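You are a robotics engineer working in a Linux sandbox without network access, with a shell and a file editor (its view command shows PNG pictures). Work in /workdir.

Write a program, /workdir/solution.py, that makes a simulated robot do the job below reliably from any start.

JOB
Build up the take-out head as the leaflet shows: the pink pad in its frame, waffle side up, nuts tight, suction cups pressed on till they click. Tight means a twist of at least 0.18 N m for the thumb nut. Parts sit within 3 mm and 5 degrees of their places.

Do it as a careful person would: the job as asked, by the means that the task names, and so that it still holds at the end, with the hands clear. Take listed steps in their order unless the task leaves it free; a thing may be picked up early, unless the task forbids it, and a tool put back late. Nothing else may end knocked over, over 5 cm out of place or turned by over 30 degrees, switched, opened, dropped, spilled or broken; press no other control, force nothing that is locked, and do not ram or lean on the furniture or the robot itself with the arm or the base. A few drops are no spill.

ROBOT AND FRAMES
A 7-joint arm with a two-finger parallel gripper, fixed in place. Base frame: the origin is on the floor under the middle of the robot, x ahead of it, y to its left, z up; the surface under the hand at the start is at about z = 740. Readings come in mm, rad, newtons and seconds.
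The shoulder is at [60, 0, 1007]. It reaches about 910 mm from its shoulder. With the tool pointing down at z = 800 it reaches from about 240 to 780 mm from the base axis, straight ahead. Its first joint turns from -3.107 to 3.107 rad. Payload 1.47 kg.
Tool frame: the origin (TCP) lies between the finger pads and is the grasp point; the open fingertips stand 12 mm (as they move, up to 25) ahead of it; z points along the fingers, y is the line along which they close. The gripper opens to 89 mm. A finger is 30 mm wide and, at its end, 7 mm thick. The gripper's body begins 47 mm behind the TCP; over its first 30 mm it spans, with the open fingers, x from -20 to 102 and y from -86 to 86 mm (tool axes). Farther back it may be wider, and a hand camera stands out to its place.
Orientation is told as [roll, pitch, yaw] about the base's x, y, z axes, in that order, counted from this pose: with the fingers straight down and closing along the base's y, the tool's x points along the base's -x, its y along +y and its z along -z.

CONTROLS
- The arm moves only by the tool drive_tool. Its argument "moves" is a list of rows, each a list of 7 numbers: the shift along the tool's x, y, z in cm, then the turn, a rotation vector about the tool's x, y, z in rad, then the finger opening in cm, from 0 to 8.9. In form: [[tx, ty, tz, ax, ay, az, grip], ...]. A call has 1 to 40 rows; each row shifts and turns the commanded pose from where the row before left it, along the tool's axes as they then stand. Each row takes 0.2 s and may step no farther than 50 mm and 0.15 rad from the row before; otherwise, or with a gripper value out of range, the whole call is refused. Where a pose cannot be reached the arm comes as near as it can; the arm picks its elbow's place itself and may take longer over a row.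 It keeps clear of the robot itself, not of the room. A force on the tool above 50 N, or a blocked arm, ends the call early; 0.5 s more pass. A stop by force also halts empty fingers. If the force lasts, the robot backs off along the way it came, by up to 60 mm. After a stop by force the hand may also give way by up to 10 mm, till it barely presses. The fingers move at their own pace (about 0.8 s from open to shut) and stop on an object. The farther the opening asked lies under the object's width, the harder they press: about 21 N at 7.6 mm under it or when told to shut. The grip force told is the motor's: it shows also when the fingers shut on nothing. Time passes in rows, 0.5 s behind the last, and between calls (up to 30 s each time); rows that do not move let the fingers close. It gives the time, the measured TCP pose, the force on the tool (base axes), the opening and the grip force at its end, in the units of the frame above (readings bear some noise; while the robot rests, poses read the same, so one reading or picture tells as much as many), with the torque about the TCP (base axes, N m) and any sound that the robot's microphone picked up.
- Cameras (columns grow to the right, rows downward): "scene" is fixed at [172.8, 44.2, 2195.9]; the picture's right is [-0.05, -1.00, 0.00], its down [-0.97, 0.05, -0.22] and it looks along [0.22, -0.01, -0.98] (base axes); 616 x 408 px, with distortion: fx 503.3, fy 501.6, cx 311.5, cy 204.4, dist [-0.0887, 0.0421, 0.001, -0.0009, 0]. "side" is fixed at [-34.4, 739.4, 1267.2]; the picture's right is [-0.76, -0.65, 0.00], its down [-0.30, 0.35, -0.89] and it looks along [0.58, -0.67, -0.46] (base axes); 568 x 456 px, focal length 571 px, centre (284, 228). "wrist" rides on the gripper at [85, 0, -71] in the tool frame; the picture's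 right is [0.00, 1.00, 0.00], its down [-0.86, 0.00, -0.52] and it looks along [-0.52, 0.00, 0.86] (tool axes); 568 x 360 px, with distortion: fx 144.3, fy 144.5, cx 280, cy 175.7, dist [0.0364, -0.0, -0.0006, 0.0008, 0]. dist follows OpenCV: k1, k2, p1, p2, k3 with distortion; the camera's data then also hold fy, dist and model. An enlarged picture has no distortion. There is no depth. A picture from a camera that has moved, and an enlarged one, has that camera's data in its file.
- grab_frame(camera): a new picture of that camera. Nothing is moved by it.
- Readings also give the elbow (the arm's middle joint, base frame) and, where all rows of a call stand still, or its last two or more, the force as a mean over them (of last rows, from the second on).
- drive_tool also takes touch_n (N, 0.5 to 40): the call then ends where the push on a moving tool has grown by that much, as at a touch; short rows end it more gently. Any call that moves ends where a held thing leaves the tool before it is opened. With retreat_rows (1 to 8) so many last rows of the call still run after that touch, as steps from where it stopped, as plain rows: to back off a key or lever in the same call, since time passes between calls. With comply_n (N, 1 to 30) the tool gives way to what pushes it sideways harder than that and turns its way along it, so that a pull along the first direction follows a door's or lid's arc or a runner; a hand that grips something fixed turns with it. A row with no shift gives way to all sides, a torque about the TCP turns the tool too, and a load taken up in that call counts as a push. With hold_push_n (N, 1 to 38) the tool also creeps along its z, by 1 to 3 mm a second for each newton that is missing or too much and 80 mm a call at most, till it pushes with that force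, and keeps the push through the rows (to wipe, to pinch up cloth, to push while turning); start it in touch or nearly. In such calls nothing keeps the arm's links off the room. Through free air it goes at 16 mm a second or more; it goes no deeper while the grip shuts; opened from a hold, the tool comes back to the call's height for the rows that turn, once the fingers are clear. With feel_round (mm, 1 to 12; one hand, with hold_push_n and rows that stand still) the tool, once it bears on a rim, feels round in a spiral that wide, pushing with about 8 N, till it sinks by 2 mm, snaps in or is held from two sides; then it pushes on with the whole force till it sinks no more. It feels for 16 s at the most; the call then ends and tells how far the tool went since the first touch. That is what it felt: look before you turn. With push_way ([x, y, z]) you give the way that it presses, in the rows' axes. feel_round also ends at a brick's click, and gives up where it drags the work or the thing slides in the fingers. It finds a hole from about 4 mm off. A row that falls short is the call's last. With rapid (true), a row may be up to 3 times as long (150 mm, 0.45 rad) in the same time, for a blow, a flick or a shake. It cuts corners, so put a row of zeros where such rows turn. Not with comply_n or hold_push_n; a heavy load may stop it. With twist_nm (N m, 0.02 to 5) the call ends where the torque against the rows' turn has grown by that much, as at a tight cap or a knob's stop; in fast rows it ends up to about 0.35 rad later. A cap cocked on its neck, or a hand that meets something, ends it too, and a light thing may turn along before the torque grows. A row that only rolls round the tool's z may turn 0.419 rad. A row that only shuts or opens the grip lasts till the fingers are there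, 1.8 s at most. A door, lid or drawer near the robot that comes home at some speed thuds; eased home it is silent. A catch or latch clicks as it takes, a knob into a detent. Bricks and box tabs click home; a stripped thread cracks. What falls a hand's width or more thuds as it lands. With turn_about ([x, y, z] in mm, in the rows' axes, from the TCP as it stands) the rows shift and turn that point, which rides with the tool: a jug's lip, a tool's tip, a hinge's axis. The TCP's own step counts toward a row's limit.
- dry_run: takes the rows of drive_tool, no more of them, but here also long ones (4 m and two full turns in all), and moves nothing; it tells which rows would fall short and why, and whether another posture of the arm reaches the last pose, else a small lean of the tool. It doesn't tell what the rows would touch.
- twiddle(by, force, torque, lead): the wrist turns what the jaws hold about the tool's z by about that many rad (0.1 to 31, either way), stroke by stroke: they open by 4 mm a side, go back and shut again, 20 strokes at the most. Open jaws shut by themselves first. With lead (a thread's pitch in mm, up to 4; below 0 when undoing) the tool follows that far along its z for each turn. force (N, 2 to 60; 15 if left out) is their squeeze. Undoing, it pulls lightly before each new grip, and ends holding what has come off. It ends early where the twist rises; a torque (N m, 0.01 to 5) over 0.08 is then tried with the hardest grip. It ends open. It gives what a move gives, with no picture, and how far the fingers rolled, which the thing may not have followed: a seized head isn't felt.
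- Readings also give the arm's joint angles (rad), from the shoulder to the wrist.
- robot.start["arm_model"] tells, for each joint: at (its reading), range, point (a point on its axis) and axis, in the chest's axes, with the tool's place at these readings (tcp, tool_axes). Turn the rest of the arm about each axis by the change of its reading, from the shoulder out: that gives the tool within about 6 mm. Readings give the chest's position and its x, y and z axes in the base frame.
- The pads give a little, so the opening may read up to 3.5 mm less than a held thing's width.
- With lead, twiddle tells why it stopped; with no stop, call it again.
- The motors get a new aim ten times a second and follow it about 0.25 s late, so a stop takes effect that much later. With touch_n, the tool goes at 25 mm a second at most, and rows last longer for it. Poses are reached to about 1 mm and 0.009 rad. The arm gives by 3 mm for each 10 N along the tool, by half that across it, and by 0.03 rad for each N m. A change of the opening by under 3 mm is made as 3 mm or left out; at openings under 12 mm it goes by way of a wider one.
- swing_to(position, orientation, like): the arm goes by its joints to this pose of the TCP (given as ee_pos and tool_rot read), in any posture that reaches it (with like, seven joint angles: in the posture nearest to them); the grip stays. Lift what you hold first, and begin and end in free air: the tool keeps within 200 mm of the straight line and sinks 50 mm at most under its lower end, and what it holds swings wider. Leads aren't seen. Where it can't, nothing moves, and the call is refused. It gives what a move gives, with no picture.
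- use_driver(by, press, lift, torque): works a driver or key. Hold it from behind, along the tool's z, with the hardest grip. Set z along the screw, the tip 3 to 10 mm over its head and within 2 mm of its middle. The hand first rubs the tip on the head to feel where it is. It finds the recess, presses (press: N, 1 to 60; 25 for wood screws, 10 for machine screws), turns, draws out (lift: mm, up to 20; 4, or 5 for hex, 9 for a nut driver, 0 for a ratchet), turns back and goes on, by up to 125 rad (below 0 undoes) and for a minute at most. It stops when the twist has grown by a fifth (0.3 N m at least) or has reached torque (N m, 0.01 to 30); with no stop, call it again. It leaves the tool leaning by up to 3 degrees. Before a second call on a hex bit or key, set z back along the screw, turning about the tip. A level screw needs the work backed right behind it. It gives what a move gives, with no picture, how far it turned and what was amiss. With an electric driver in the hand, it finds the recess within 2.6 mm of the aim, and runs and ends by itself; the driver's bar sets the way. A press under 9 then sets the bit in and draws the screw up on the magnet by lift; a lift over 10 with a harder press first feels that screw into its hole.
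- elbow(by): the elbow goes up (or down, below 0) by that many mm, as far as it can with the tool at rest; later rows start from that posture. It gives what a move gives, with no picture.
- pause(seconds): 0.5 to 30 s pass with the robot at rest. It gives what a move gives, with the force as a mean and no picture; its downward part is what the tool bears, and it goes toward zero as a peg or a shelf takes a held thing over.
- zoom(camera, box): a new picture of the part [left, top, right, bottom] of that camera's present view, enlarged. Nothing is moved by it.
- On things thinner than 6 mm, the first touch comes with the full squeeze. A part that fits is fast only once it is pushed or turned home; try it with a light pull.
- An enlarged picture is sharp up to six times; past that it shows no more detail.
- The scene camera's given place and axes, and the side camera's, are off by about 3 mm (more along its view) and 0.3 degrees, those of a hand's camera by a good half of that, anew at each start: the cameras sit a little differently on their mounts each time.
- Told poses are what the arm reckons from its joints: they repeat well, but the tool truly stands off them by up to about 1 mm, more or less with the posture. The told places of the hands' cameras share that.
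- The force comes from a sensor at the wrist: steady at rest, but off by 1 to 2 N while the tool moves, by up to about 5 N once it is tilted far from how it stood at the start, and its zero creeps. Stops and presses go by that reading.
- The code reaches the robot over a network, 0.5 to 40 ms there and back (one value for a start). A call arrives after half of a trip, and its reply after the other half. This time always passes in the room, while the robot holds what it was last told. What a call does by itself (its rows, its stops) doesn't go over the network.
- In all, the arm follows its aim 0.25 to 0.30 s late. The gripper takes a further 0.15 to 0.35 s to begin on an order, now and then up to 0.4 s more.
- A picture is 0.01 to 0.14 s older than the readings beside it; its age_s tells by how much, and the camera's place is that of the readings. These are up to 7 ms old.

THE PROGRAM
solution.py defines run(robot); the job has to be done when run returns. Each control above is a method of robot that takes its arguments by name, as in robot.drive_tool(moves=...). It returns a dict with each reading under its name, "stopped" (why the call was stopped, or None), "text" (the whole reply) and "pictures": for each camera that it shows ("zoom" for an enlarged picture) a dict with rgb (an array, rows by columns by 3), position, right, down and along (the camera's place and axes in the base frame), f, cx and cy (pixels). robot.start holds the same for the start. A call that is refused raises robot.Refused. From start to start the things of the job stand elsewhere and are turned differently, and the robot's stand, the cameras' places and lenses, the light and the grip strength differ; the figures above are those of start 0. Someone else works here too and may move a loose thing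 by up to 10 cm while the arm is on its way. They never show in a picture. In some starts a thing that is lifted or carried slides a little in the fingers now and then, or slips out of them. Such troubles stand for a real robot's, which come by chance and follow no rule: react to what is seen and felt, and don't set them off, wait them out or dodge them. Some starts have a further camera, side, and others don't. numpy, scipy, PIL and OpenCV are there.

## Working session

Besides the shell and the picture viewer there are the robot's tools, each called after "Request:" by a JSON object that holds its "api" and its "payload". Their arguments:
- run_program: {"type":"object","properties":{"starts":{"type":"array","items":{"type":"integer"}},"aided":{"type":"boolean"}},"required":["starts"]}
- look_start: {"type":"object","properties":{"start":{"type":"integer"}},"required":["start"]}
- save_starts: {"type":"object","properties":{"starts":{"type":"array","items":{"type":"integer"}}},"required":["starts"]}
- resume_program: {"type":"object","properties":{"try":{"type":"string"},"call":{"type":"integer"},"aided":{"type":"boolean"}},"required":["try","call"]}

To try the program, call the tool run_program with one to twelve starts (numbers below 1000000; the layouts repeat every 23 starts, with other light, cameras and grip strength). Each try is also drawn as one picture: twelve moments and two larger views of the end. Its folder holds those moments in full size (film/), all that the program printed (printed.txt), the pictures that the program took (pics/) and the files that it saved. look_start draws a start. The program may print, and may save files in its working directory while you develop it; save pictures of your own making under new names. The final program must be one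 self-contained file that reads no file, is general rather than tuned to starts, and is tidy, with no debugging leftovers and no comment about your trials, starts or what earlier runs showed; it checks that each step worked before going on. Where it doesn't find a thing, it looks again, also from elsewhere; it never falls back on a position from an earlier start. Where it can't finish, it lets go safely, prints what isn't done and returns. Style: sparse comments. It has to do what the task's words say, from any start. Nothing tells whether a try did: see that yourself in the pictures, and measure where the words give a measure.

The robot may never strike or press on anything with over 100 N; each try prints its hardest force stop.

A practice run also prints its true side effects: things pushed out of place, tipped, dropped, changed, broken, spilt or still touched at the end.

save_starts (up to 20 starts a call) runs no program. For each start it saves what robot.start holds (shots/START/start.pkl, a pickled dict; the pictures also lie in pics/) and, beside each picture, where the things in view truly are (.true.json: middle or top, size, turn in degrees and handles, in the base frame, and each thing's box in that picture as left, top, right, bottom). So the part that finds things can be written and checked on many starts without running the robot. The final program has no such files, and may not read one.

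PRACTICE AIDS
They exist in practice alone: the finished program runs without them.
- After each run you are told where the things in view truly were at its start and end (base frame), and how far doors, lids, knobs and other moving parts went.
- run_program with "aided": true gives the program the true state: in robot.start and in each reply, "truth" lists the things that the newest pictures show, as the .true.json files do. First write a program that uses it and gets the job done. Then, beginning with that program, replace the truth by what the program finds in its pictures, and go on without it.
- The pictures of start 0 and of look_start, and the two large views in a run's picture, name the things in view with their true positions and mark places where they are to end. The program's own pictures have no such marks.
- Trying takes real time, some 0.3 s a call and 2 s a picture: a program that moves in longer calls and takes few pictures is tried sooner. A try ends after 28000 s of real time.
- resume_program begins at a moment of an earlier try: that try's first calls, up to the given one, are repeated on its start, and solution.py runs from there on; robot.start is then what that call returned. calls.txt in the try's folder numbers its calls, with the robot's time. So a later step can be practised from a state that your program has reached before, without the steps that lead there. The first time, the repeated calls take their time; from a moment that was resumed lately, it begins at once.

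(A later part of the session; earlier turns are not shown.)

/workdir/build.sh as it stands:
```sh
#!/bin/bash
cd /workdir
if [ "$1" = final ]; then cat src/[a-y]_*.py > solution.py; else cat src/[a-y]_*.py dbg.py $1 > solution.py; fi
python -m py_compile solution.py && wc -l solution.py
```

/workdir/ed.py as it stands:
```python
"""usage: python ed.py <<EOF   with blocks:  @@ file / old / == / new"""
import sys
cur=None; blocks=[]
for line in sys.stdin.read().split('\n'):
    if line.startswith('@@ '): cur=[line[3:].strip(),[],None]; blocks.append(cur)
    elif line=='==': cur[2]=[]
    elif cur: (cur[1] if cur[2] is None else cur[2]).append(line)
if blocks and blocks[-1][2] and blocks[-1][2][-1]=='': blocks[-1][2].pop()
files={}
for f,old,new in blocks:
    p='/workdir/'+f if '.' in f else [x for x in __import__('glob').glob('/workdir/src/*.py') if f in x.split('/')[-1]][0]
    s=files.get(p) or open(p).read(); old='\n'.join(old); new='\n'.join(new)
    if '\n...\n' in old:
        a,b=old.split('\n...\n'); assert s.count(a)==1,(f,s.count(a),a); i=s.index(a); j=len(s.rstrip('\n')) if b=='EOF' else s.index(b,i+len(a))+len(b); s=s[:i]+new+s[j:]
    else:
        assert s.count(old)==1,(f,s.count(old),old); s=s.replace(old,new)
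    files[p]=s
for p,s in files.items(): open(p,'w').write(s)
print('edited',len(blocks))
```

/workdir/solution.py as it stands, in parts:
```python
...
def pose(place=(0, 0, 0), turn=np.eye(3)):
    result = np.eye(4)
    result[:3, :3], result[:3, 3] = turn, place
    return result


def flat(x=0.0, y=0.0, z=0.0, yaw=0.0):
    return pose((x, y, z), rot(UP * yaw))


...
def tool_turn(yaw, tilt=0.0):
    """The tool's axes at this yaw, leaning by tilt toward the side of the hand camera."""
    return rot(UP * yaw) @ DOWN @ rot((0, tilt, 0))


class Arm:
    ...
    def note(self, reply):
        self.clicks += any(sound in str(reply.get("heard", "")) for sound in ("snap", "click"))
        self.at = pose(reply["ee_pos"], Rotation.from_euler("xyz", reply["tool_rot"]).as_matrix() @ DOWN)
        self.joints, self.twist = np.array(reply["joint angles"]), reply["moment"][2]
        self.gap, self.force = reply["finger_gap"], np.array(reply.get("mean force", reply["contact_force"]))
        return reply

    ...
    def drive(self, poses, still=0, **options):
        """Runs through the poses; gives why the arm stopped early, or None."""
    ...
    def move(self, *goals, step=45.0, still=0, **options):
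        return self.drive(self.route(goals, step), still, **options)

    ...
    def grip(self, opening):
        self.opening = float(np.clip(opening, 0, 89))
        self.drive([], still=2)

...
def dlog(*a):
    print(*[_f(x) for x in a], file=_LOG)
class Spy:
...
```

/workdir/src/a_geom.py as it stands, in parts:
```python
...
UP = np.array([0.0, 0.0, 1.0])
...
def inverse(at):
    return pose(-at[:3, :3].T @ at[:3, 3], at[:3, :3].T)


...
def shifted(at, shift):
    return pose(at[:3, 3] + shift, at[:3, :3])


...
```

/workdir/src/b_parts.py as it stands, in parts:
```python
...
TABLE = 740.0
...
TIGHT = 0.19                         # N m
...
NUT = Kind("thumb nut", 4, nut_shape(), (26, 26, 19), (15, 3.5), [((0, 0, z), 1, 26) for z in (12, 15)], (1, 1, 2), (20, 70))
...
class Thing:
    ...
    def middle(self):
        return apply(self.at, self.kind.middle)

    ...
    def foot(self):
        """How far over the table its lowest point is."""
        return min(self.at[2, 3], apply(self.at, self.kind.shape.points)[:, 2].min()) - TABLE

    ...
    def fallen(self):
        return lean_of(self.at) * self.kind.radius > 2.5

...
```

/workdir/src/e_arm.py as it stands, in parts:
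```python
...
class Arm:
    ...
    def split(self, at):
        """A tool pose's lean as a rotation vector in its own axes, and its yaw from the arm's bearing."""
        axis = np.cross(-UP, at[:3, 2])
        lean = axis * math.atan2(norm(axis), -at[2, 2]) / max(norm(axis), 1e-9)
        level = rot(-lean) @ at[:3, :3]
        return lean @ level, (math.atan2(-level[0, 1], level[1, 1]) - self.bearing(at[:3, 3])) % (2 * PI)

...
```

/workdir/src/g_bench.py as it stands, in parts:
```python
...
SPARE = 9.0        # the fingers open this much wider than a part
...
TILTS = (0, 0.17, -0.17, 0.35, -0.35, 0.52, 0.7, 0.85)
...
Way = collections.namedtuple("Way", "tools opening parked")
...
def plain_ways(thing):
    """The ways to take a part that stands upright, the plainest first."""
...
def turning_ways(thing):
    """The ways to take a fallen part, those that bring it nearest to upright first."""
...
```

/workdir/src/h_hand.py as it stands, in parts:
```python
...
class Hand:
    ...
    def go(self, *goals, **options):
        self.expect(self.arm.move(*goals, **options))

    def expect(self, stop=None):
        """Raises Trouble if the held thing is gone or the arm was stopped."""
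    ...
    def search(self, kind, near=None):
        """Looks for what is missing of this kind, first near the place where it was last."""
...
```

```bash
cd /workdir; grep -n -B3 "TIGHTEN" runs/015_start7/log.txt | head -14; grep -B14 -m3 "TIGHTEN" runs/015_start7/log.txt | tail -32 | cut -c1-130; head -3 runs/015_start7/calls.txt; cat exp.py | head -30; grep -n "twiddle" runs/0*/calls.txt | head
```

```text
284-  #217 dr 3  t335 620.1 67.4 834.2 | -0.0 0.0 -1.72 F 3.2 1.0 -1.9 Mz 0.02 g 25.2 21.2 q3 0.17  
285-  #218 dr 2  t337 619.4 66.9 834.5 | -0.0 0.0 -1.72 F 0.4 0.0 0.3 Mz -0.01 g 34.5 0.0 q3 0.17  
286-  #219 dr 7  t339 620.1 66.9 834.6 | 0.0 0.0 -0.82 F 0.5 0.1 0.2 Mz -0.01 g 34.5 0.1 q3 0.29  
287:TIGHTEN [619.8 67.1 798.1 y1.569 l0.000] [619.8 67.1 834.4 y2.319 l0.000] -> False
--
302-  #232 dr 3  t356 619.9 66.7 835.1 | 0.0 0.0 -1.72 F 2.3 -0.6 1.8 Mz 0.13 g 25.5 20.9 q3 0.16  
303-  #233 dr 2  t358 619.4 66.9 834.3 | 0.0 0.0 -1.72 F 0.6 0.2 0.2 Mz 0.0 g 34.8 0.1 q3 0.16  
304-  #234 dr 7  t360 619.5 66.8 834.8 | 0.0 -0.0 -0.82 F 0.4 0.0 0.6 Mz 0.0 g 34.8 0.1 q3 0.32  
305:TIGHTEN [619.8 67.1 798.1 y1.569 l0.000] [619.8 67.1 834.4 y2.319 l0.000] -> False
--
324-  #251 dr 3  t383 619.9 67.1 834.2 | 0.0 0.0 -1.72 F 0.9 0.2 0.2 Mz 0.17 g 25.5 21.3 q3 0.18  
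325-  #252 dr 2  t385 619.9 67.1 834.2 | 0.0 0.0 -1.73 F 0.3 0.3 0.2 Mz -0.01 g 34.8 0.0 q3 0.18  
326-  #253 dr 7  t387 619.1 67.4 834.7 | -0.0 0.0 -0.82 F 0.7 0.1 0.3 Mz 0.0 g 34.8 0.0 q3 0.34  
327:TIGHTEN [619.8 67.1 798.1 y1.569 l0.000] [619.8 67.1 834.4 y2.319 l0.000] -> True
--
  #223 dr 5  t345 620.0 67.7 835.1 | 0.0 0.0 -0.82 F 0.4 0.0 0.1 Mz 0.0 g 34.8 0.1 q3 0.31  
  #224 zoom wrist pic 37
EXAMINE <thumb nut [619.9 67.1 798.6 y1.569 l0.000]> [619.8 67.1 805.1 y1.569 l0.000] -> ([620.0 67.2 798.2 y1.569 l0.000] 0.84)
NUT_HEIGHT <thumb nut [620.0 67.2 798.2 y1.569 l0.000]> [619.8 67.1 798.1 y1.569 l0.000] -> 0.06
  #225 dr 1  t346 619.6 66.7 834.1 | -0.0 0.0 -0.82 F 0.7 -0.1 0.1 Mz -0.01 g 34.8 0.1 q3 0.31  
  #226 dr 2  t347 620.0 67.2 834.3 | 0.0 0.0 -0.82 F 2.4 1.3 0.0 Mz 0.01 g 26.1 21.2 q3 0.31  
  #227 dr 3  t349 619.7 67.2 834.2 | 0.0 -0.0 -0.97 F 0.9 0.5 0.3 Mz 0.05 g 26.1 20.7 q3 0.28  
  #228 dr 3  t351 619.8 67.2 834.2 | 0.0 -0.0 -1.12 F 1.0 0.5 0.3 Mz 0.08 g 26.1 20.9 q3 0.26  
  #229 dr 3  t352 620.0 67.6 834.5 | 0.0 -0.0 -1.27 F 2.6 1.7 -0.7 Mz 0.06 g 26.1 20.1 q3 0.23  
  #230 dr 3  t353 619.9 67.0 835.0 | 0.01 0.0 -1.43 F 3.1 0.1 -0.5 Mz -0.03 g 25.5 20.9 q3 0.21  
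  #231 dr 3  t355 620.0 67.4 835.2 | 0.0 0.01 -1.57 F 0.8 0.3 0.2 Mz 0.07 g 25.2 20.8 q3 0.19  
  #232 dr 3  t356 619.9 66.7 835.1 | 0.0 0.0 -1.72 F 2.3 -0.6 1.8 Mz 0.13 g 25.5 20.9 q3 0.16  
  #233 dr 2  t358 619.4 66.9 834.3 | 0.0 0.0 -1.72 F 0.6 0.2 0.2 Mz 0.0 g 34.8 0.1 q3 0.16  
  #234 dr 7  t360 619.5 66.8 834.8 | 0.0 -0.0 -0.82 F 0.4 0.0 0.6 Mz 0.0 g 34.8 0.1 q3 0.32  
TIGHTEN [619.8 67.1 798.1 y1.569 l0.000] [619.8 67.1 834.4 y2.319 l0.000] -> False
--
  #242 dr 3  t374 620.1 67.4 834.3 | 0.0 0.01 -0.82 F 0.5 0.0 0.2 Mz 0.0 g 34.8 0.0 q3 0.34  
  #243 zoom wrist pic 38
EXAMINE <thumb nut [620.0 67.2 798.2 y1.569 l0.000]> [619.8 67.1 805.1 y1.569 l0.000] -> ([620.1 67.3 798.2 y1.569 l0.000] 0.8)
NUT_HEIGHT <thumb nut [620.1 67.3 798.2 y1.569 l0.000]> [619.8 67.1 798.1 y1.569 l0.000] -> 0.1
  #244 dr 1  t375 620.1 67.2 834.3 | -0.0 -0.0 -0.82 F 0.3 0.0 -0.1 Mz 0.0 g 34.8 0.1 q3 0.33  
  #245 dr 2  t376 619.9 67.0 834.6 | -0.0 -0.0 -0.82 F 1.2 0.6 -0.1 Mz -0.03 g 25.5 21.1 q3 0.33  
  #246 dr 3  t377 619.5 67.4 834.5 | 0.0 0.0 -0.96 F 0.4 0.1 0.4 Mz 0.13 g 25.2 20.6 q3 0.31  
  #247 dr 3  t378 619.7 67.6 834.3 | -0.0 0.0 -1.11 F 2.7 1.9 0.2 Mz 0.2 g 25.2 20.9 q3 0.28  
  #248 dr 3  t380 619.9 66.8 834.4 | 0.01 0.0 -1.27 F 2.6 1.6 0.1 Mz 0.14 g 26.1 20.8 q3 0.26  
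  #249 dr 3  t381 619.9 67.2 834.3 | 0.0 -0.0 -1.42 F 1.1 0.8 0.4 Mz 0.09 g 26.1 21.0 q3 0.23  
  #250 dr 3  t382 619.9 66.9 834.2 | 0.0 -0.0 -1.57 F 0.8 0.2 0.0 Mz 0.02 g 25.2 20.3 q3 0.2  
  #251 dr 3  t383 619.9 67.1 834.2 | 0.0 0.0 -1.72 F 0.9 0.2 0.2 Mz 0.17 g 25.5 21.3 q3 0.18  
  #252 dr 2  t385 619.9 67.1 834.2 | 0.0 0.0 -1.73 F 0.3 0.3 0.2 Mz -0.01 g 34.8 0.0 q3 0.18  
  #253 dr 7  t387 619.1 67.4 834.7 | -0.0 0.0 -0.82 F 0.7 0.1 0.3 Mz 0.0 g 34.8 0.0 q3 0.34  
TIGHTEN [619.8 67.1 798.1 y1.569 l0.000] [619.8 67.1 834.4 y2.319 l0.000] -> True
1 4.5 s drive_tool
2 5.5 s elbow
3 6.7 s drive_tool
def run(robot):
    robot=Spy(robot); arm=Arm(robot)
    arm.aim=arm.at; arm.opening=36
    def ang():
        r=robot.grab_frame(camera='wrist')
        dlog([(t['centre'],t['yaw']) for t in r['truth'] if 'nut' in t['name'] and abs(t['centre'][0]-620)<10])
    def home():
        arm.grip(36); arm.move(pose((619.4,-32.1,835.5),tool_turn(3.0)),still=1)
    home(); ang()
    for rate in (.02,.1):
      for tq in (.2,.3,.45):
        arm.grip(0)
        arm.drive([arm.aim@flat(yaw=rate*(k+1)) for k in range(15)],twist_nm=tq)
        home(); ang()
    for tq in (.3,.4,.6):
        r=arm.note(robot.twiddle(by=3,lead=1.0,torque=tq)); arm.aim=arm.at
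        home(); ang()
runs/006_start0/calls.txt:92:92 150.9 s twiddle
runs/006_start0/calls.txt:94:94 153.0 s twiddle
runs/006_start0/calls.txt:96:96 155.1 s twiddle
runs/006_start0/calls.txt:98:98 157.3 s twiddle
runs/006_start0/calls.txt:100:100 159.4 s twiddle
runs/006_start0/calls.txt:102:102 161.5 s twiddle
runs/007_start0/calls.txt:93:93 165.5 s twiddle
runs/007_start0/calls.txt:95:95 195.2 s twiddle
runs/007_start0/calls.txt:97:97 224.3 s twiddle
runs/007_start0/calls.txt:99:99 254.1 s twiddle
```

```bash
cd /workdir; ls runs; for r in runs/00[7-9]_start0 runs/01[0-3]_start0; do echo $r; grep -i "twiddle\| tw " $r/log.txt $r/printed.txt 2>/dev/null | cut -c1-420 | tail -4; done; sed -n 215,222p runs/015_start7/calls.txt
```

```text
002_start0
003_start0
004_start0
004_start1
004_start10
004_start11
004_start2
004_start3
004_start4
004_start5
004_start6
004_start7
004_start8
004_start9
005_start0
006_start0
007_start0
008_start0
009_start0
010_start0
011_start0
012_start0
013_start0
014_start0
015_start1
015_start10
015_start11
015_start2
015_start23
015_start3
015_start4
015_start5
015_start6
015_start7
015_start8
015_start9
016_start0
016_start1
016_start10
016_start11
016_start2
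016_start3
016_start4
016_start5
016_start6
016_start7
016_start8
016_start9
runs/007_start0
runs/008_start0
runs/009_start0
runs/010_start0
runs/011_start0
runs/012_start0
runs/013_start0
215 332.3 s drive_tool
216 333.5 s drive_tool
217 334.6 s drive_tool
218 336.8 s drive_tool
219 338.8 s drive_tool
220 340.2 s drive_tool
221 341.9 s drive_tool
222 343.4 s drive_tool
```

```bash
cd /workdir; for r in runs/0{07,08,09,10,11,12,13}_start0; do echo $r $(grep -c twiddle $r/calls.txt) $(ls $r | tr '\n' ' '); done; for r in runs/0{10,11,12,13}_start0; do if grep -q twiddle $r/calls.txt; then echo $r; tail -32 $r/log.txt | cut -c1-260; fi; done | tail -70
```

```text
runs/007_start0 6 calls.txt film film.png log.txt pics printed.txt solution.py views.pkl
runs/008_start0 0 calls.txt film film.png log.txt pics printed.txt solution.py
runs/009_start0 7 calls.txt film film.png log.txt printed.txt solution.py
runs/010_start0 7 calls.txt film film.png log.txt pics printed.txt solution.py
runs/011_start0 10 calls.txt film film.png log.txt pics printed.txt solution.py
runs/012_start0 0 calls.txt film film.png log.txt pics printed.txt solution.py views.pkl
runs/013_start0 0 calls.txt film film.png log.txt pics printed.txt solution.py views.pkl
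runs/010_start0
  #1 drive 2  t 363.0 [618.3, -32.2, 835.0] [0.002, -0.004, -2.824] F [-0.4, -0.2, 0.4] Mz 0.0 g 35.6 0.1 q3 0.042 
  #2 drive 5  t 364.5 [619.7, -32.3, 835.3] [0.002, -0.003, 2.997] F [-0.2, 0.1, 0.2] Mz -0.01 g 36.0 0.0 q3 -0.035 
  #3 grab_frame wrist
runs/011_start0
  #20 drive 15 {'twist_nm': 0.2} t 386.4 [619.7, -32.2, 835.4] [-0.005, 0.004, 2.95] F [0.0, 0.4, 0.1] Mz -0.03 g 25.2 20.9 q3 -0.04 stopped in row 3: the torque grew by the amount asked; the commanded pose is now the measured one ['stopped in row 3']
  #21 drive 2  t 387.8 [619.7, -32.2, 835.4] [-0.005, 0.004, 2.95] F [-0.4, 0.0, 0.3] Mz -0.01 g 35.6 0.0 q3 -0.04 
  #22 drive 2  t 388.7 [619.6, -32.1, 835.4] [-0.005, -0.005, 3.0] F [-0.4, -0.1, 0.4] Mz -0.01 g 35.6 0.0 q3 -0.031 
  #23 grab_frame wrist
[([620.0, -33.0, 807.0], 126.0)]
  #24 drive 2  t 390.1 [619.6, -32.0, 835.5] [0.004, -0.003, 2.998] F [-0.5, -0.3, 0.5] Mz -0.01 g 25.2 20.7 q3 -0.035 
  #25 drive 15 {'twist_nm': 0.3} t 394.9 [619.3, -31.8, 835.5] [0.002, -0.005, 1.506] F [-0.3, 0.1, 0.7] Mz 0.06 g 25.6 20.6 q3 -0.286 
  #26 drive 2  t 396.3 [619.3, -31.8, 835.5] [0.002, -0.005, 1.497] F [-0.4, -0.3, 0.3] Mz -0.01 g 35.6 0.0 q3 -0.288 
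  #27 drive 13  t 399.5 [619.5, -32.1, 835.7] [0.003, 0.004, 2.999] F [-0.1, 0.1, 0.3] Mz -0.02 g 35.6 0.2 q3 -0.037 
  #28 grab_frame wrist
[([620.0, -33.0, 807.0], 125.0)]
  #29 drive 2  t 400.9 [619.5, -32.0, 835.7] [0.003, 0.004, 2.997] F [-0.2, 0.3, 0.3] Mz 0.02 g 25.2 21.1 q3 -0.037 
  #30 drive 15 {'twist_nm': 0.45} t 405.6 [619.2, -32.3, 835.7] [0.002, 0.002, 1.504] F [-0.7, 0.3, 0.5] Mz 0.06 g 25.6 20.5 q3 -0.29 
  #31 drive 2  t 407.0 [619.3, -32.3, 835.7] [0.002, 0.002, 1.496] F [-0.3, 0.0, 0.5] Mz -0.02 g 36.0 0.1 q3 -0.291 
  #32 drive 13  t 410.2 [619.3, -31.5, 835.6] [0.0, 0.002, 3.002] F [-0.3, 0.1, 0.1] Mz -0.02 g 36.0 0.1 q3 -0.033 
  #33 grab_frame wrist
[([620.0, -33.0, 807.0], 124.0)]
  #34 twidd 0 {'by': 3, 'lead': 1.0, 'torque': 0.3} t 427.9 [619.3, -32.1, 834.7] [-0.004, -0.002, 0.023] F [-0.2, 0.0, 0.2] Mz -0.01 g 39.2 0.0 q3 -0.552 fingers rolled: 3.002 strokes: 3 
  #35 drive 2  t 428.9 [619.3, -32.1, 834.8] [-0.004, -0.002, 0.023] F [-0.3, -0.1, 0.2] Mz -0.01 g 36.0 0.1 q3 -0.552 
  #36 drive 24  t 434.2 [619.6, -31.7, 835.1] [0.0, 0.002, 3.001] F [-0.1, -0.1, 0.6] Mz -0.02 g 36.0 0.1 q3 -0.033 
  #37 grab_frame wrist
[([620.0, -33.0, 807.0], 123.0)]
  #38 twidd 0 {'by': 3, 'lead': 1.0, 'torque': 0.4} t 445.8 [620.3, -32.2, 835.1] [0.0, -0.004, 0.004] F [-0.5, 0.0, 0.3] Mz -0.01 g 39.2 0.1 q3 -0.553 fingers rolled: 3.002 strokes: 2 
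  #39 drive 2  t 446.8 [620.3, -32.2, 835.1] [0.0, -0.004, 0.004] F [-0.5, 0.0, 0.2] Mz -0.01 g 36.0 0.1 q3 -0.553 
  #40 drive 25  t 452.4 [620.4, -32.1, 834.9] [-0.002, 0.0, 2.995] F [-0.4, 0.1, 0.3] Mz -0.01 g 36.0 0.1 q3 -0.033 
  #41 grab_frame wrist
[([620.0, -33.0, 807.0], 123.0)]
  #42 twidd 0 {'by': 3, 'lead': 1.0, 'torque': 0.6} t 462.5 [619.1, -31.3, 834.5] [0.0, 0.003, -0.005] F [-0.6, 0.0, 0.3] Mz -0.02 g 39.2 0.2 q3 -0.557 fingers rolled: 3.002 strokes: 2 
  #43 drive 2  t 464.1 [619.1, -31.3, 834.5] [0.0, 0.003, -0.005] F [-0.6, 0.2, 0.2] Mz -0.01 g 36.0 0.0 q3 -0.557 
  #44 drive 25  t 469.6 [619.5, -31.3, 834.8] [0.0, -0.003, 2.997] F [-0.4, -0.1, 0.2] Mz -0.01 g 36.0 0.2 q3 -0.033 
  #45 grab_frame wrist
[([620.0, -33.0, 807.0], 122.0)]
```

```bash
cd /workdir; cp solution.py tmp/sol_before_exp.py; cat > exp.py <<'EOF'
def run(robot):
    robot=Spy(robot); arm=Arm(robot)
    arm.aim=arm.at; arm.opening=35
    home=pose((619.8,67.1,834.4),tool_turn(2.319))
    def ang(tag):
        r=robot.grab_frame(camera='wrist')
        dlog('ANG',tag,[(t['centre'],t['yaw']) for t in r['truth'] if 'nut' in t['name'] and abs(t['centre'][0]-620)<10 and abs(t['centre'][1]-67)<10])
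    def stroke(tag,sign,n,rate,per,**o):
        start=home@flat(yaw=0 if sign>0 else n*rate*per)
        arm.move(start,still=1); z=arm.twist; arm.grip(0); tw=[]
        for i in range(n):
            stop=arm.drive([start@flat(yaw=sign*rate*(i*per+k+1)) for k in range(per)],**o); tw.append(round(arm.twist-z,2))
            if stop: break
        arm.grip(35); dlog('STROKE',tag,tw,str(stop)[:40]); ang(tag)
    ang('begin')
    for k in range(4): stroke('tight',1,6,.05,3)
    stroke('undo',-1,12,.02,2)
    stroke('undo2',-1,6,.05,3)
    for k in range(3): stroke('tight',1,6,.05,3)
    for tq in (.2,.25,.3): stroke('twist%s'%tq,1,1,.03,30,twist_nm=tq)
    stroke('slip',1,1,.1,9)
    for tq in (.12,.18,.24): stroke('undotwist%s'%tq,-1,1,.01,30,twist_nm=tq)
    stroke('undo',-1,12,.02,2)
    arm.move(home)
    for tq in (.2,.25):
        r=arm.note(robot.twiddle(by=4,lead=1.0,torque=tq,force=60)); arm.aim=arm.at; dlog('TW',r['text'][:60],str({k:v for k,v in r.items() if k in ('stopped','fingers rolled','strokes')})); arm.grip(35); arm.move(home); ang('tw')
    stroke('undo',-1,12,.02,2)
EOF
./build.sh exp.py
```

```text
1787 solution.py
```

Request:
{"api": "resume_program", "payload": {"try": "015_start7", "call": 219, "aided": true}}

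```text
start 7: the program ran to its end; ended at 601 s after 173 calls; force stops 0; side effects: none; picture: runs/017_start7/film.png
truly, at the start (base frame, mm): backing plate middle [594.0, 333.0, 746.0], turned -100.0 degrees; pink waffle pad middle [494.0, 307.0, 753.0], turned -105.0 degrees; pad frame middle [815.0, 377.0, 747.0], turned 10.0 degrees; cup arm middle [549.0, -40.0, 759.0], turned -95.0 degrees; cup arm middle [490.0, -205.0, 759.0], turned -93.0 degrees; thumb nut middle [500.0, 180.0, 749.0], turned -107.0 degrees; suction cup middle [579.0, -312.0, 751.0], turned -58.0 degrees; thumb nut middle [538.0, 22.0, 749.0], turned -113.0 degrees; suction cup middle [491.0, -132.0, 751.0], turned 13.0 degrees; thumb nut middle [434.0, 14.0, 749.0], turned 146.0 degrees; suction cup middle [767.0, -140.0, 751.0], turned 14.0 degrees; thumb nut middle [571.0, -122.0, 749.0], turned -19.0 degrees; suction cup middle [763.0, -261.0, 751.0], turned 77.0 degrees
truly, at the end (base frame, mm): backing plate middle [620.0, 120.0, 778.0], turned -90.0 degrees; pink waffle pad middle [620.0, 120.0, 793.0], turned -90.0 degrees; pad frame middle [620.0, 121.0, 791.0], turned -90.0 degrees; cup arm middle [549.0, -40.0, 759.0], turned -95.0 degrees; cup arm middle [490.0, -205.0, 759.0], turned -93.0 degrees; thumb nut middle [620.0, 67.0, 807.0], turned -124.0 degrees; suction cup middle [579.0, -312.0, 751.0], turned -58.0 degrees; thumb nut middle [479.0, 11.0, 749.0], turned -113.0 degrees; suction cup middle [491.0, -132.0, 751.0], turned 13.0 degrees; thumb nut middle [434.0, 14.0, 749.0], turned 146.0 degrees; suction cup middle [767.0, -140.0, 751.0], turned 14.0 degrees; thumb nut middle [571.0, -122.0, 749.0], turned -19.0 degrees;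 suction cup middle [763.0, -261.0, 751.0], turned 77.0 degrees; leaflet middle [943.0, 99.0, 873.0], turned -96.0 degrees
```

```bash
cd /workdir; grep -v "^  #" runs/017_start7/log.txt | paste - - | cut -c1-260
```

```text
ANG begin .	STROKE tight . None
ANG tight .	STROKE tight . None
ANG tight .	STROKE tight . None
ANG tight .	STROKE tight . None
ANG tight .	STROKE undo . None
ANG undo .	STROKE undo2 . None
ANG undo2 .	STROKE tight . None
ANG tight .	STROKE tight . None
ANG tight .	STROKE tight . None
ANG tight .	STROKE twist0.2 . stopped in row 11: the torque grew by th
ANG twist0.2 .	STROKE twist0.25 . None
ANG twist0.25 .	STROKE twist0.3 . None
ANG twist0.3 .	STROKE slip . None
ANG slip .	STROKE undotwist0.12 . stopped in row 3: the torque grew by the
ANG undotwist0.12 .	STROKE undotwist0.18 . stopped in row 4: the torque grew by the
ANG undotwist0.18 .	STROKE undotwist0.24 . None
ANG undotwist0.24 .	STROKE undo . None
ANG undo .	TW time: 555.8
ee_pos: [619.8, 67.3, 834.3]	tool_rot: [0.002, - {'stopped': 'the twist at the wrist rose to the torque asked for', 'fingers rolled': 0.175, 'strokes': 2}
ANG tw .	TW time: 579.9
ee_pos: [619.5, 66.9, 834.3]	tool_rot: [-0.005,  {'stopped': None, 'fingers rolled': 3.997, 'strokes': 3}
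ANG tw .	STROKE undo . None
ANG undo .	
```

```bash
cd /workdir; ls runs/017_start7/pics | head -5; python - <<'EOF'
import re
cur=[]
for l in open('runs/017_start7/log.txt'):
    m=re.search(r'Mz (\S+) g (\S+) (\S+)',l)
    if m and float(m.group(3))>5: cur.append(m.group(1))
    if l.startswith('STROKE'): print(l.split()[1],*cur); cur=[]
EOF
```

```text
256_wrist.json
256_wrist.png
267_wrist.json
267_wrist.png
278_wrist.json
tight 0.0 0.0 0.02 0.02 0.03 0.03 0.04
tight 0.01 0.07 0.08 -0.01 0.09 0.17 0.19
tight 0.03 0.0 0.19 0.11 0.07 0.03 0.15
tight 0.03 0.04 0.15 0.14 0.06 -0.03 0.19
undo 0.01 -0.05 -0.04 0.01 -0.02 -0.1 -0.19 -0.08 -0.16 -0.09 -0.08 -0.09 -0.08
undo2 -0.01 -0.05 -0.04 -0.02 -0.02 -0.02 -0.01
tight 0.01 0.01 0.01 0.0 0.05 0.02 0.05
tight 0.03 0.07 0.08 0.06 0.02 0.08 0.19
tight -0.04 0.02 0.19 0.11 0.06 0.0 0.16
twist0.2 0.04 -0.02
twist0.25 -0.02 0.23
twist0.3 0.05 0.24
slip 0.02 0.21
undotwist0.12 -0.04 0.05
undotwist0.18 0.0 0.02
undotwist0.24 -0.02 -0.06
undo 0.02 -0.04 -0.05 0.0 0.04 -0.08 -0.11 -0.17 -0.14 -0.08 -0.1 -0.08 -0.1
undo 0.01 -0.01 -0.04 0.04 0.0 -0.01 -0.15 -0.19 -0.14 -0.1 -0.08 -0.09 -0.06
```

```bash
cd /workdir; cat > exp.py <<'EOF'
def run(robot):
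    robot=Spy(robot); arm=Arm(robot)
    arm.aim=arm.at; arm.opening=35
    home=pose((619.8,67.1,834.4),tool_turn(2.319))
    def ang():
        r=robot.grab_frame(camera='wrist')
        return str([t['yaw'] for t in r['truth'] if 'nut' in t['name'] and abs(t['centre'][0]-620)<10 and abs(t['centre'][1]-67)<10])
    def stroke(tag,sign,n,rate,per,off=(0,0,0),dz=0,**o):
        start=shifted(home,-UP*dz)@flat(yaw=-.5 if sign>0 else n*rate*per-.5)
        arm.move(start,still=1); z=arm.twist; arm.grip(0); tw=[]
        for i in range(n):
            stop=arm.drive([start@flat(yaw=sign*rate*(i*per+k+1))@pose(off) for k in range(per)],**o); tw.append(round(arm.twist-z,2))
            if stop: break
        f=arm.force
        if any(off): arm.move(pose(start[:3,3],arm.aim[:3,:3]))
        arm.grip(35); dlog('STROKE',tag,str(tw),f,str(stop)[:20],ang())
    dlog('BEGIN',ang())
    for k in range(6): stroke('tight',1,6,.05,3)
    for k in range(2): stroke('slow',1,1,.02,40)
    for k in range(2): stroke('fast.15',1,1,.15,10)
    for k in range(2): stroke('fast.4',1,1,.4,4)
    for k in range(2): stroke('ypush',1,1,.1,12,off=(0,4,0))
    for k in range(2): stroke('xpush',1,1,.1,12,off=(2,0,0))
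    for k in range(2): stroke('deep',1,1,.1,12,dz=4)
    for k in range(2): stroke('zpush',1,1,.1,12,off=(0,0,3))
    for k in range(2): stroke('tight',1,6,.05,3)
    for k in range(8): stroke('undo',-1,5,.03,2)
EOF
./build.sh exp.py
```

```text
1787 solution.py
```

Request:
{"api": "resume_program", "payload": {"try": "015_start7", "call": 219, "aided": true}}

```text
start 7: the program ran to its end; ended at 653 s after 229 calls; force stops 0; side effects: none; picture: runs/018_start7/film.png
truly, at the start (base frame, mm): backing plate middle [594.0, 333.0, 746.0], turned -100.0 degrees; pink waffle pad middle [494.0, 307.0, 753.0], turned -105.0 degrees; pad frame middle [815.0, 377.0, 747.0], turned 10.0 degrees; cup arm middle [549.0, -40.0, 759.0], turned -95.0 degrees; cup arm middle [490.0, -205.0, 759.0], turned -93.0 degrees; thumb nut middle [500.0, 180.0, 749.0], turned -107.0 degrees; suction cup middle [579.0, -312.0, 751.0], turned -58.0 degrees; thumb nut middle [538.0, 22.0, 749.0], turned -113.0 degrees; suction cup middle [491.0, -132.0, 751.0], turned 13.0 degrees; thumb nut middle [434.0, 14.0, 749.0], turned 146.0 degrees; suction cup middle [767.0, -140.0, 751.0], turned 14.0 degrees; thumb nut middle [571.0, -122.0, 749.0], turned -19.0 degrees; suction cup middle [763.0, -261.0, 751.0], turned 77.0 degrees
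truly, at the end (base frame, mm): backing plate middle [620.0, 120.0, 778.0], turned -90.0 degrees; pink waffle pad middle [620.0, 120.0, 793.0], turned -90.0 degrees; pad frame middle [620.0, 121.0, 791.0], turned -90.0 degrees; cup arm middle [549.0, -40.0, 759.0], turned -95.0 degrees; cup arm middle [490.0, -205.0, 759.0], turned -93.0 degrees; thumb nut middle [620.0, 67.0, 807.0], turned -126.0 degrees; suction cup middle [579.0, -312.0, 751.0], turned -58.0 degrees; thumb nut middle [479.0, 11.0, 749.0], turned -113.0 degrees; suction cup middle [491.0, -132.0, 751.0], turned 13.0 degrees; thumb nut middle [434.0, 14.0, 749.0], turned 146.0 degrees; suction cup middle [767.0, -140.0, 751.0], turned 14.0 degrees; thumb nut middle [571.0, -122.0, 749.0], turned -19.0 degrees; suction cup middle [763.0, -261.0, 751.0], turned 77.0 degrees; leaflet middle [943.0, 99.0, 873.0], turned -96.0 degrees
```

```bash
cd /workdir; grep -v "^  #" runs/018_start7/log.txt | cut -c1-160
```

```text
BEGIN [-54.0]
STROKE tight [0.0, 0.0, 0.03, 0.03, 0.03, 0.05] [2.3, 1.7, 0.0] None [-106.0]
STROKE tight [0.04, 0.04, 0.04, 0.1, 0.17, 0.17] [0.7, -0.2, 0.3] None [-136.0]
STROKE tight [-0.01, 0.12, 0.16, 0.05, 0.05, 0.17] [2.7, 0.6, 1.8] None [-138.0]
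STROKE tight [-0.04, 0.2, 0.12, 0.05, 0.0, 0.15] [0.7, 0.1, 0.1] None [-139.0]
STROKE tight [0.04, 0.17, 0.14, 0.08, 0.0, 0.2] [0.5, 0.6, 0.3] None [-139.0]
STROKE tight [0.06, 0.14, 0.16, 0.06, -0.01, 0.19] [-0.4, 0.0, 0.4] None [-140.0]
STROKE slow [0.03] [0.2, 0.1, 0.3] None [-141.0]
STROKE slow [0.04] [0.5, 0.1, 0.2] None [-141.0]
STROKE fast.15 [0.14] [0.7, -0.1, 0.1] None [-142.0]
STROKE fast.15 [0.14] [0.6, 0.5, 0.2] None [-142.0]
STROKE fast.4 [0.09] [0.3, 0.9, 0.6] None [-142.0]
STROKE fast.4 [0.11] [0.2, 0.1, 1.8] None [-143.0]
STROKE ypush [0.11] [7.8, 2.3, 0.1] None [-143.0]
STROKE ypush [0.09] [9.1, 3.2, 0.2] None [-143.0]
STROKE xpush [0.1] [0.5, 0.1, 0.3] None [-144.0]
STROKE xpush [0.06] [-0.5, 0.2, 0.3] None [-144.0]
STROKE deep [0.04] [0.2, 0.2, 0.4] None [-144.0]
STROKE deep [0.03] [0.3, 0.6, 0.5] None [-144.0]
STROKE zpush [0.05] [0.6, 0.2, 0.3] None [-144.0]
STROKE zpush [0.08] [0.8, 0.5, 0.7] None [-145.0]
STROKE tight [0.06, -0.01, 0.24, 0.1, 0.04, 0.14] [2.1, 1.8, 0.3] None [-145.0]
STROKE tight [0.04, 0.0, 0.21, 0.14, 0.0, 0.1] [2.3, 2.0, 2.2] None [-145.0]
STROKE undo [-0.2, -0.14, -0.1, -0.06, -0.03] [2.1, 2.3, 0.2] None [-145.0]
STROKE undo [-0.15, -0.17, -0.09, -0.08, -0.07] [0.6, 0.9, 0.3] None [-144.0]
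STROKE undo [-0.15, -0.07, -0.06, -0.08, -0.06] [0.3, 0.4, -0.5] None [-143.0]
STROKE undo [-0.21, -0.17, -0.1, -0.11, -0.06] [0.2, 0.1, 0.3] None [-142.0]
STROKE undo [-0.23, -0.12, -0.07, -0.07, -0.08] [0.6, 0.7, 0.0] None [-141.0]
STROKE undo [-0.25, -0.15, -0.1, -0.09, -0.11] [0.3, 0.2, 0.4] None [-140.0]
STROKE undo [-0.14, -0.18, -0.12, 0.01, -0.11] [-0.2, 0.4, 3.6] None [-139.0]
STROKE undo [-0.16, -0.18, -0.14, -0.1, -0.08] [3.0, 2.1, 0.5] None [-126.0]
```

```bash
cd /workdir; export OMP_NUM_THREADS=1
python ed.py <<'EOF'
@@ job
    def tighten(self, seat, tool):
...
        return max(twists) >= TIGHT
==
    def tighten(self, seat, tool):
        """Turns the nut on, the fingers slipping round it, till it has twice borne the twist; False if it still runs."""
        arm, twists = self.arm, []
        for stroke in range(12):
            self.go(tool)
            zero = arm.twist
            arm.grip(0)
            for angle in np.arange(6) * 0.15 + stroke % 3 * 0.04:
                self.expect(arm.drive([seat @ flat(yaw=-angle - 0.05 * k) @ inverse(seat) @ tool for k in (1, 2, 3)]))
                twists.append(arm.twist - zero)
            arm.grip(NUT.width + SPARE)
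            seated = max(twists[-6:]) > TIGHT / 2
            if not seated or sorted(twists)[-2] >= TIGHT:
                break
        else:
            print(f"The fingers slip round a nut at {max(twists):.2f} N m; it may not be tight.")
        self.go(tool)
        return seated
@@ bench
    if kind.round:
        ball = flat(*thing.middle()[:2], TABLE + thing.foot())
...
            yield Way([ball @ flat(yaw=turn) @ hold for turn in kind.turns], kind.width + SPARE, hold)
==


def any_ways(thing):
    """The ways to take a part however it lies; a fallen round one is taken like a ball if it can't be turned."""
    kind = thing.kind
    yield from turning_ways(thing) if thing.fallen() else plain_ways(thing)
    if thing.fallen() and kind.round:
        ball = flat(*thing.middle()[:2], TABLE + thing.foot())
        for hold in (hold_of(CUP, tilt) for tilt in TILTS[:-1]):
            yield Way([ball @ flat(yaw=turn) @ hold for turn in kind.turns], kind.width + SPARE, hold)
@@ bench
    def handles(self, thing):
...
EOF
echo
```

```text
Traceback (most recent call last):
  File "/workdir/ed.py", line 12, in <module>
    s=files.get(p) or open(p).read(); old='\n'.join(old); new='\n'.join(new)
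                                                              ~~~~~~~~~^^^^^
TypeError: can only join an iterable
```

```bash
cd /workdir; cat ed.py; git status 2>/dev/null | head -2; grep -n "def tighten" -A4 src/i_job.py; grep -n "any_ways" src/*.py
```

```text
"""usage: python ed.py <<EOF   with blocks:  @@ file / old / == / new"""
import sys
cur=None; blocks=[]
for line in sys.stdin.read().split('\n'):
    if line.startswith('@@ '): cur=[line[3:].strip(),[],None]; blocks.append(cur)
    elif line=='==': cur[2]=[]
    elif cur: (cur[1] if cur[2] is None else cur[2]).append(line)
if blocks and blocks[-1][2] and blocks[-1][2][-1]=='': blocks[-1][2].pop()
files={}
for f,old,new in blocks:
    p='/workdir/'+f if '.' in f else [x for x in __import__('glob').glob('/workdir/src/*.py') if f in x.split('/')[-1]][0]
    s=files.get(p) or open(p).read(); old='\n'.join(old); new='\n'.join(new)
    if '\n...\n' in old:
        a,b=old.split('\n...\n'); assert s.count(a)==1,(f,s.count(a),a); i=s.index(a); j=len(s.rstrip('\n')) if b=='EOF' else s.index(b,i+len(a))+len(b); s=s[:i]+new+s[j:]
    else:
        assert s.count(old)==1,(f,s.count(old),old); s=s.replace(old,new)
    files[p]=s
for p,s in files.items(): open(p,'w').write(s)
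print('edited',len(blocks))
145:    def tighten(self, seat, tool):
146-        """Turns the seated nut on till the fingers slip round it; tells whether the twist was enough."""
147-        arm, twists = self.arm, []
148-        self.go(tool)
149-        zero = arm.twist
```

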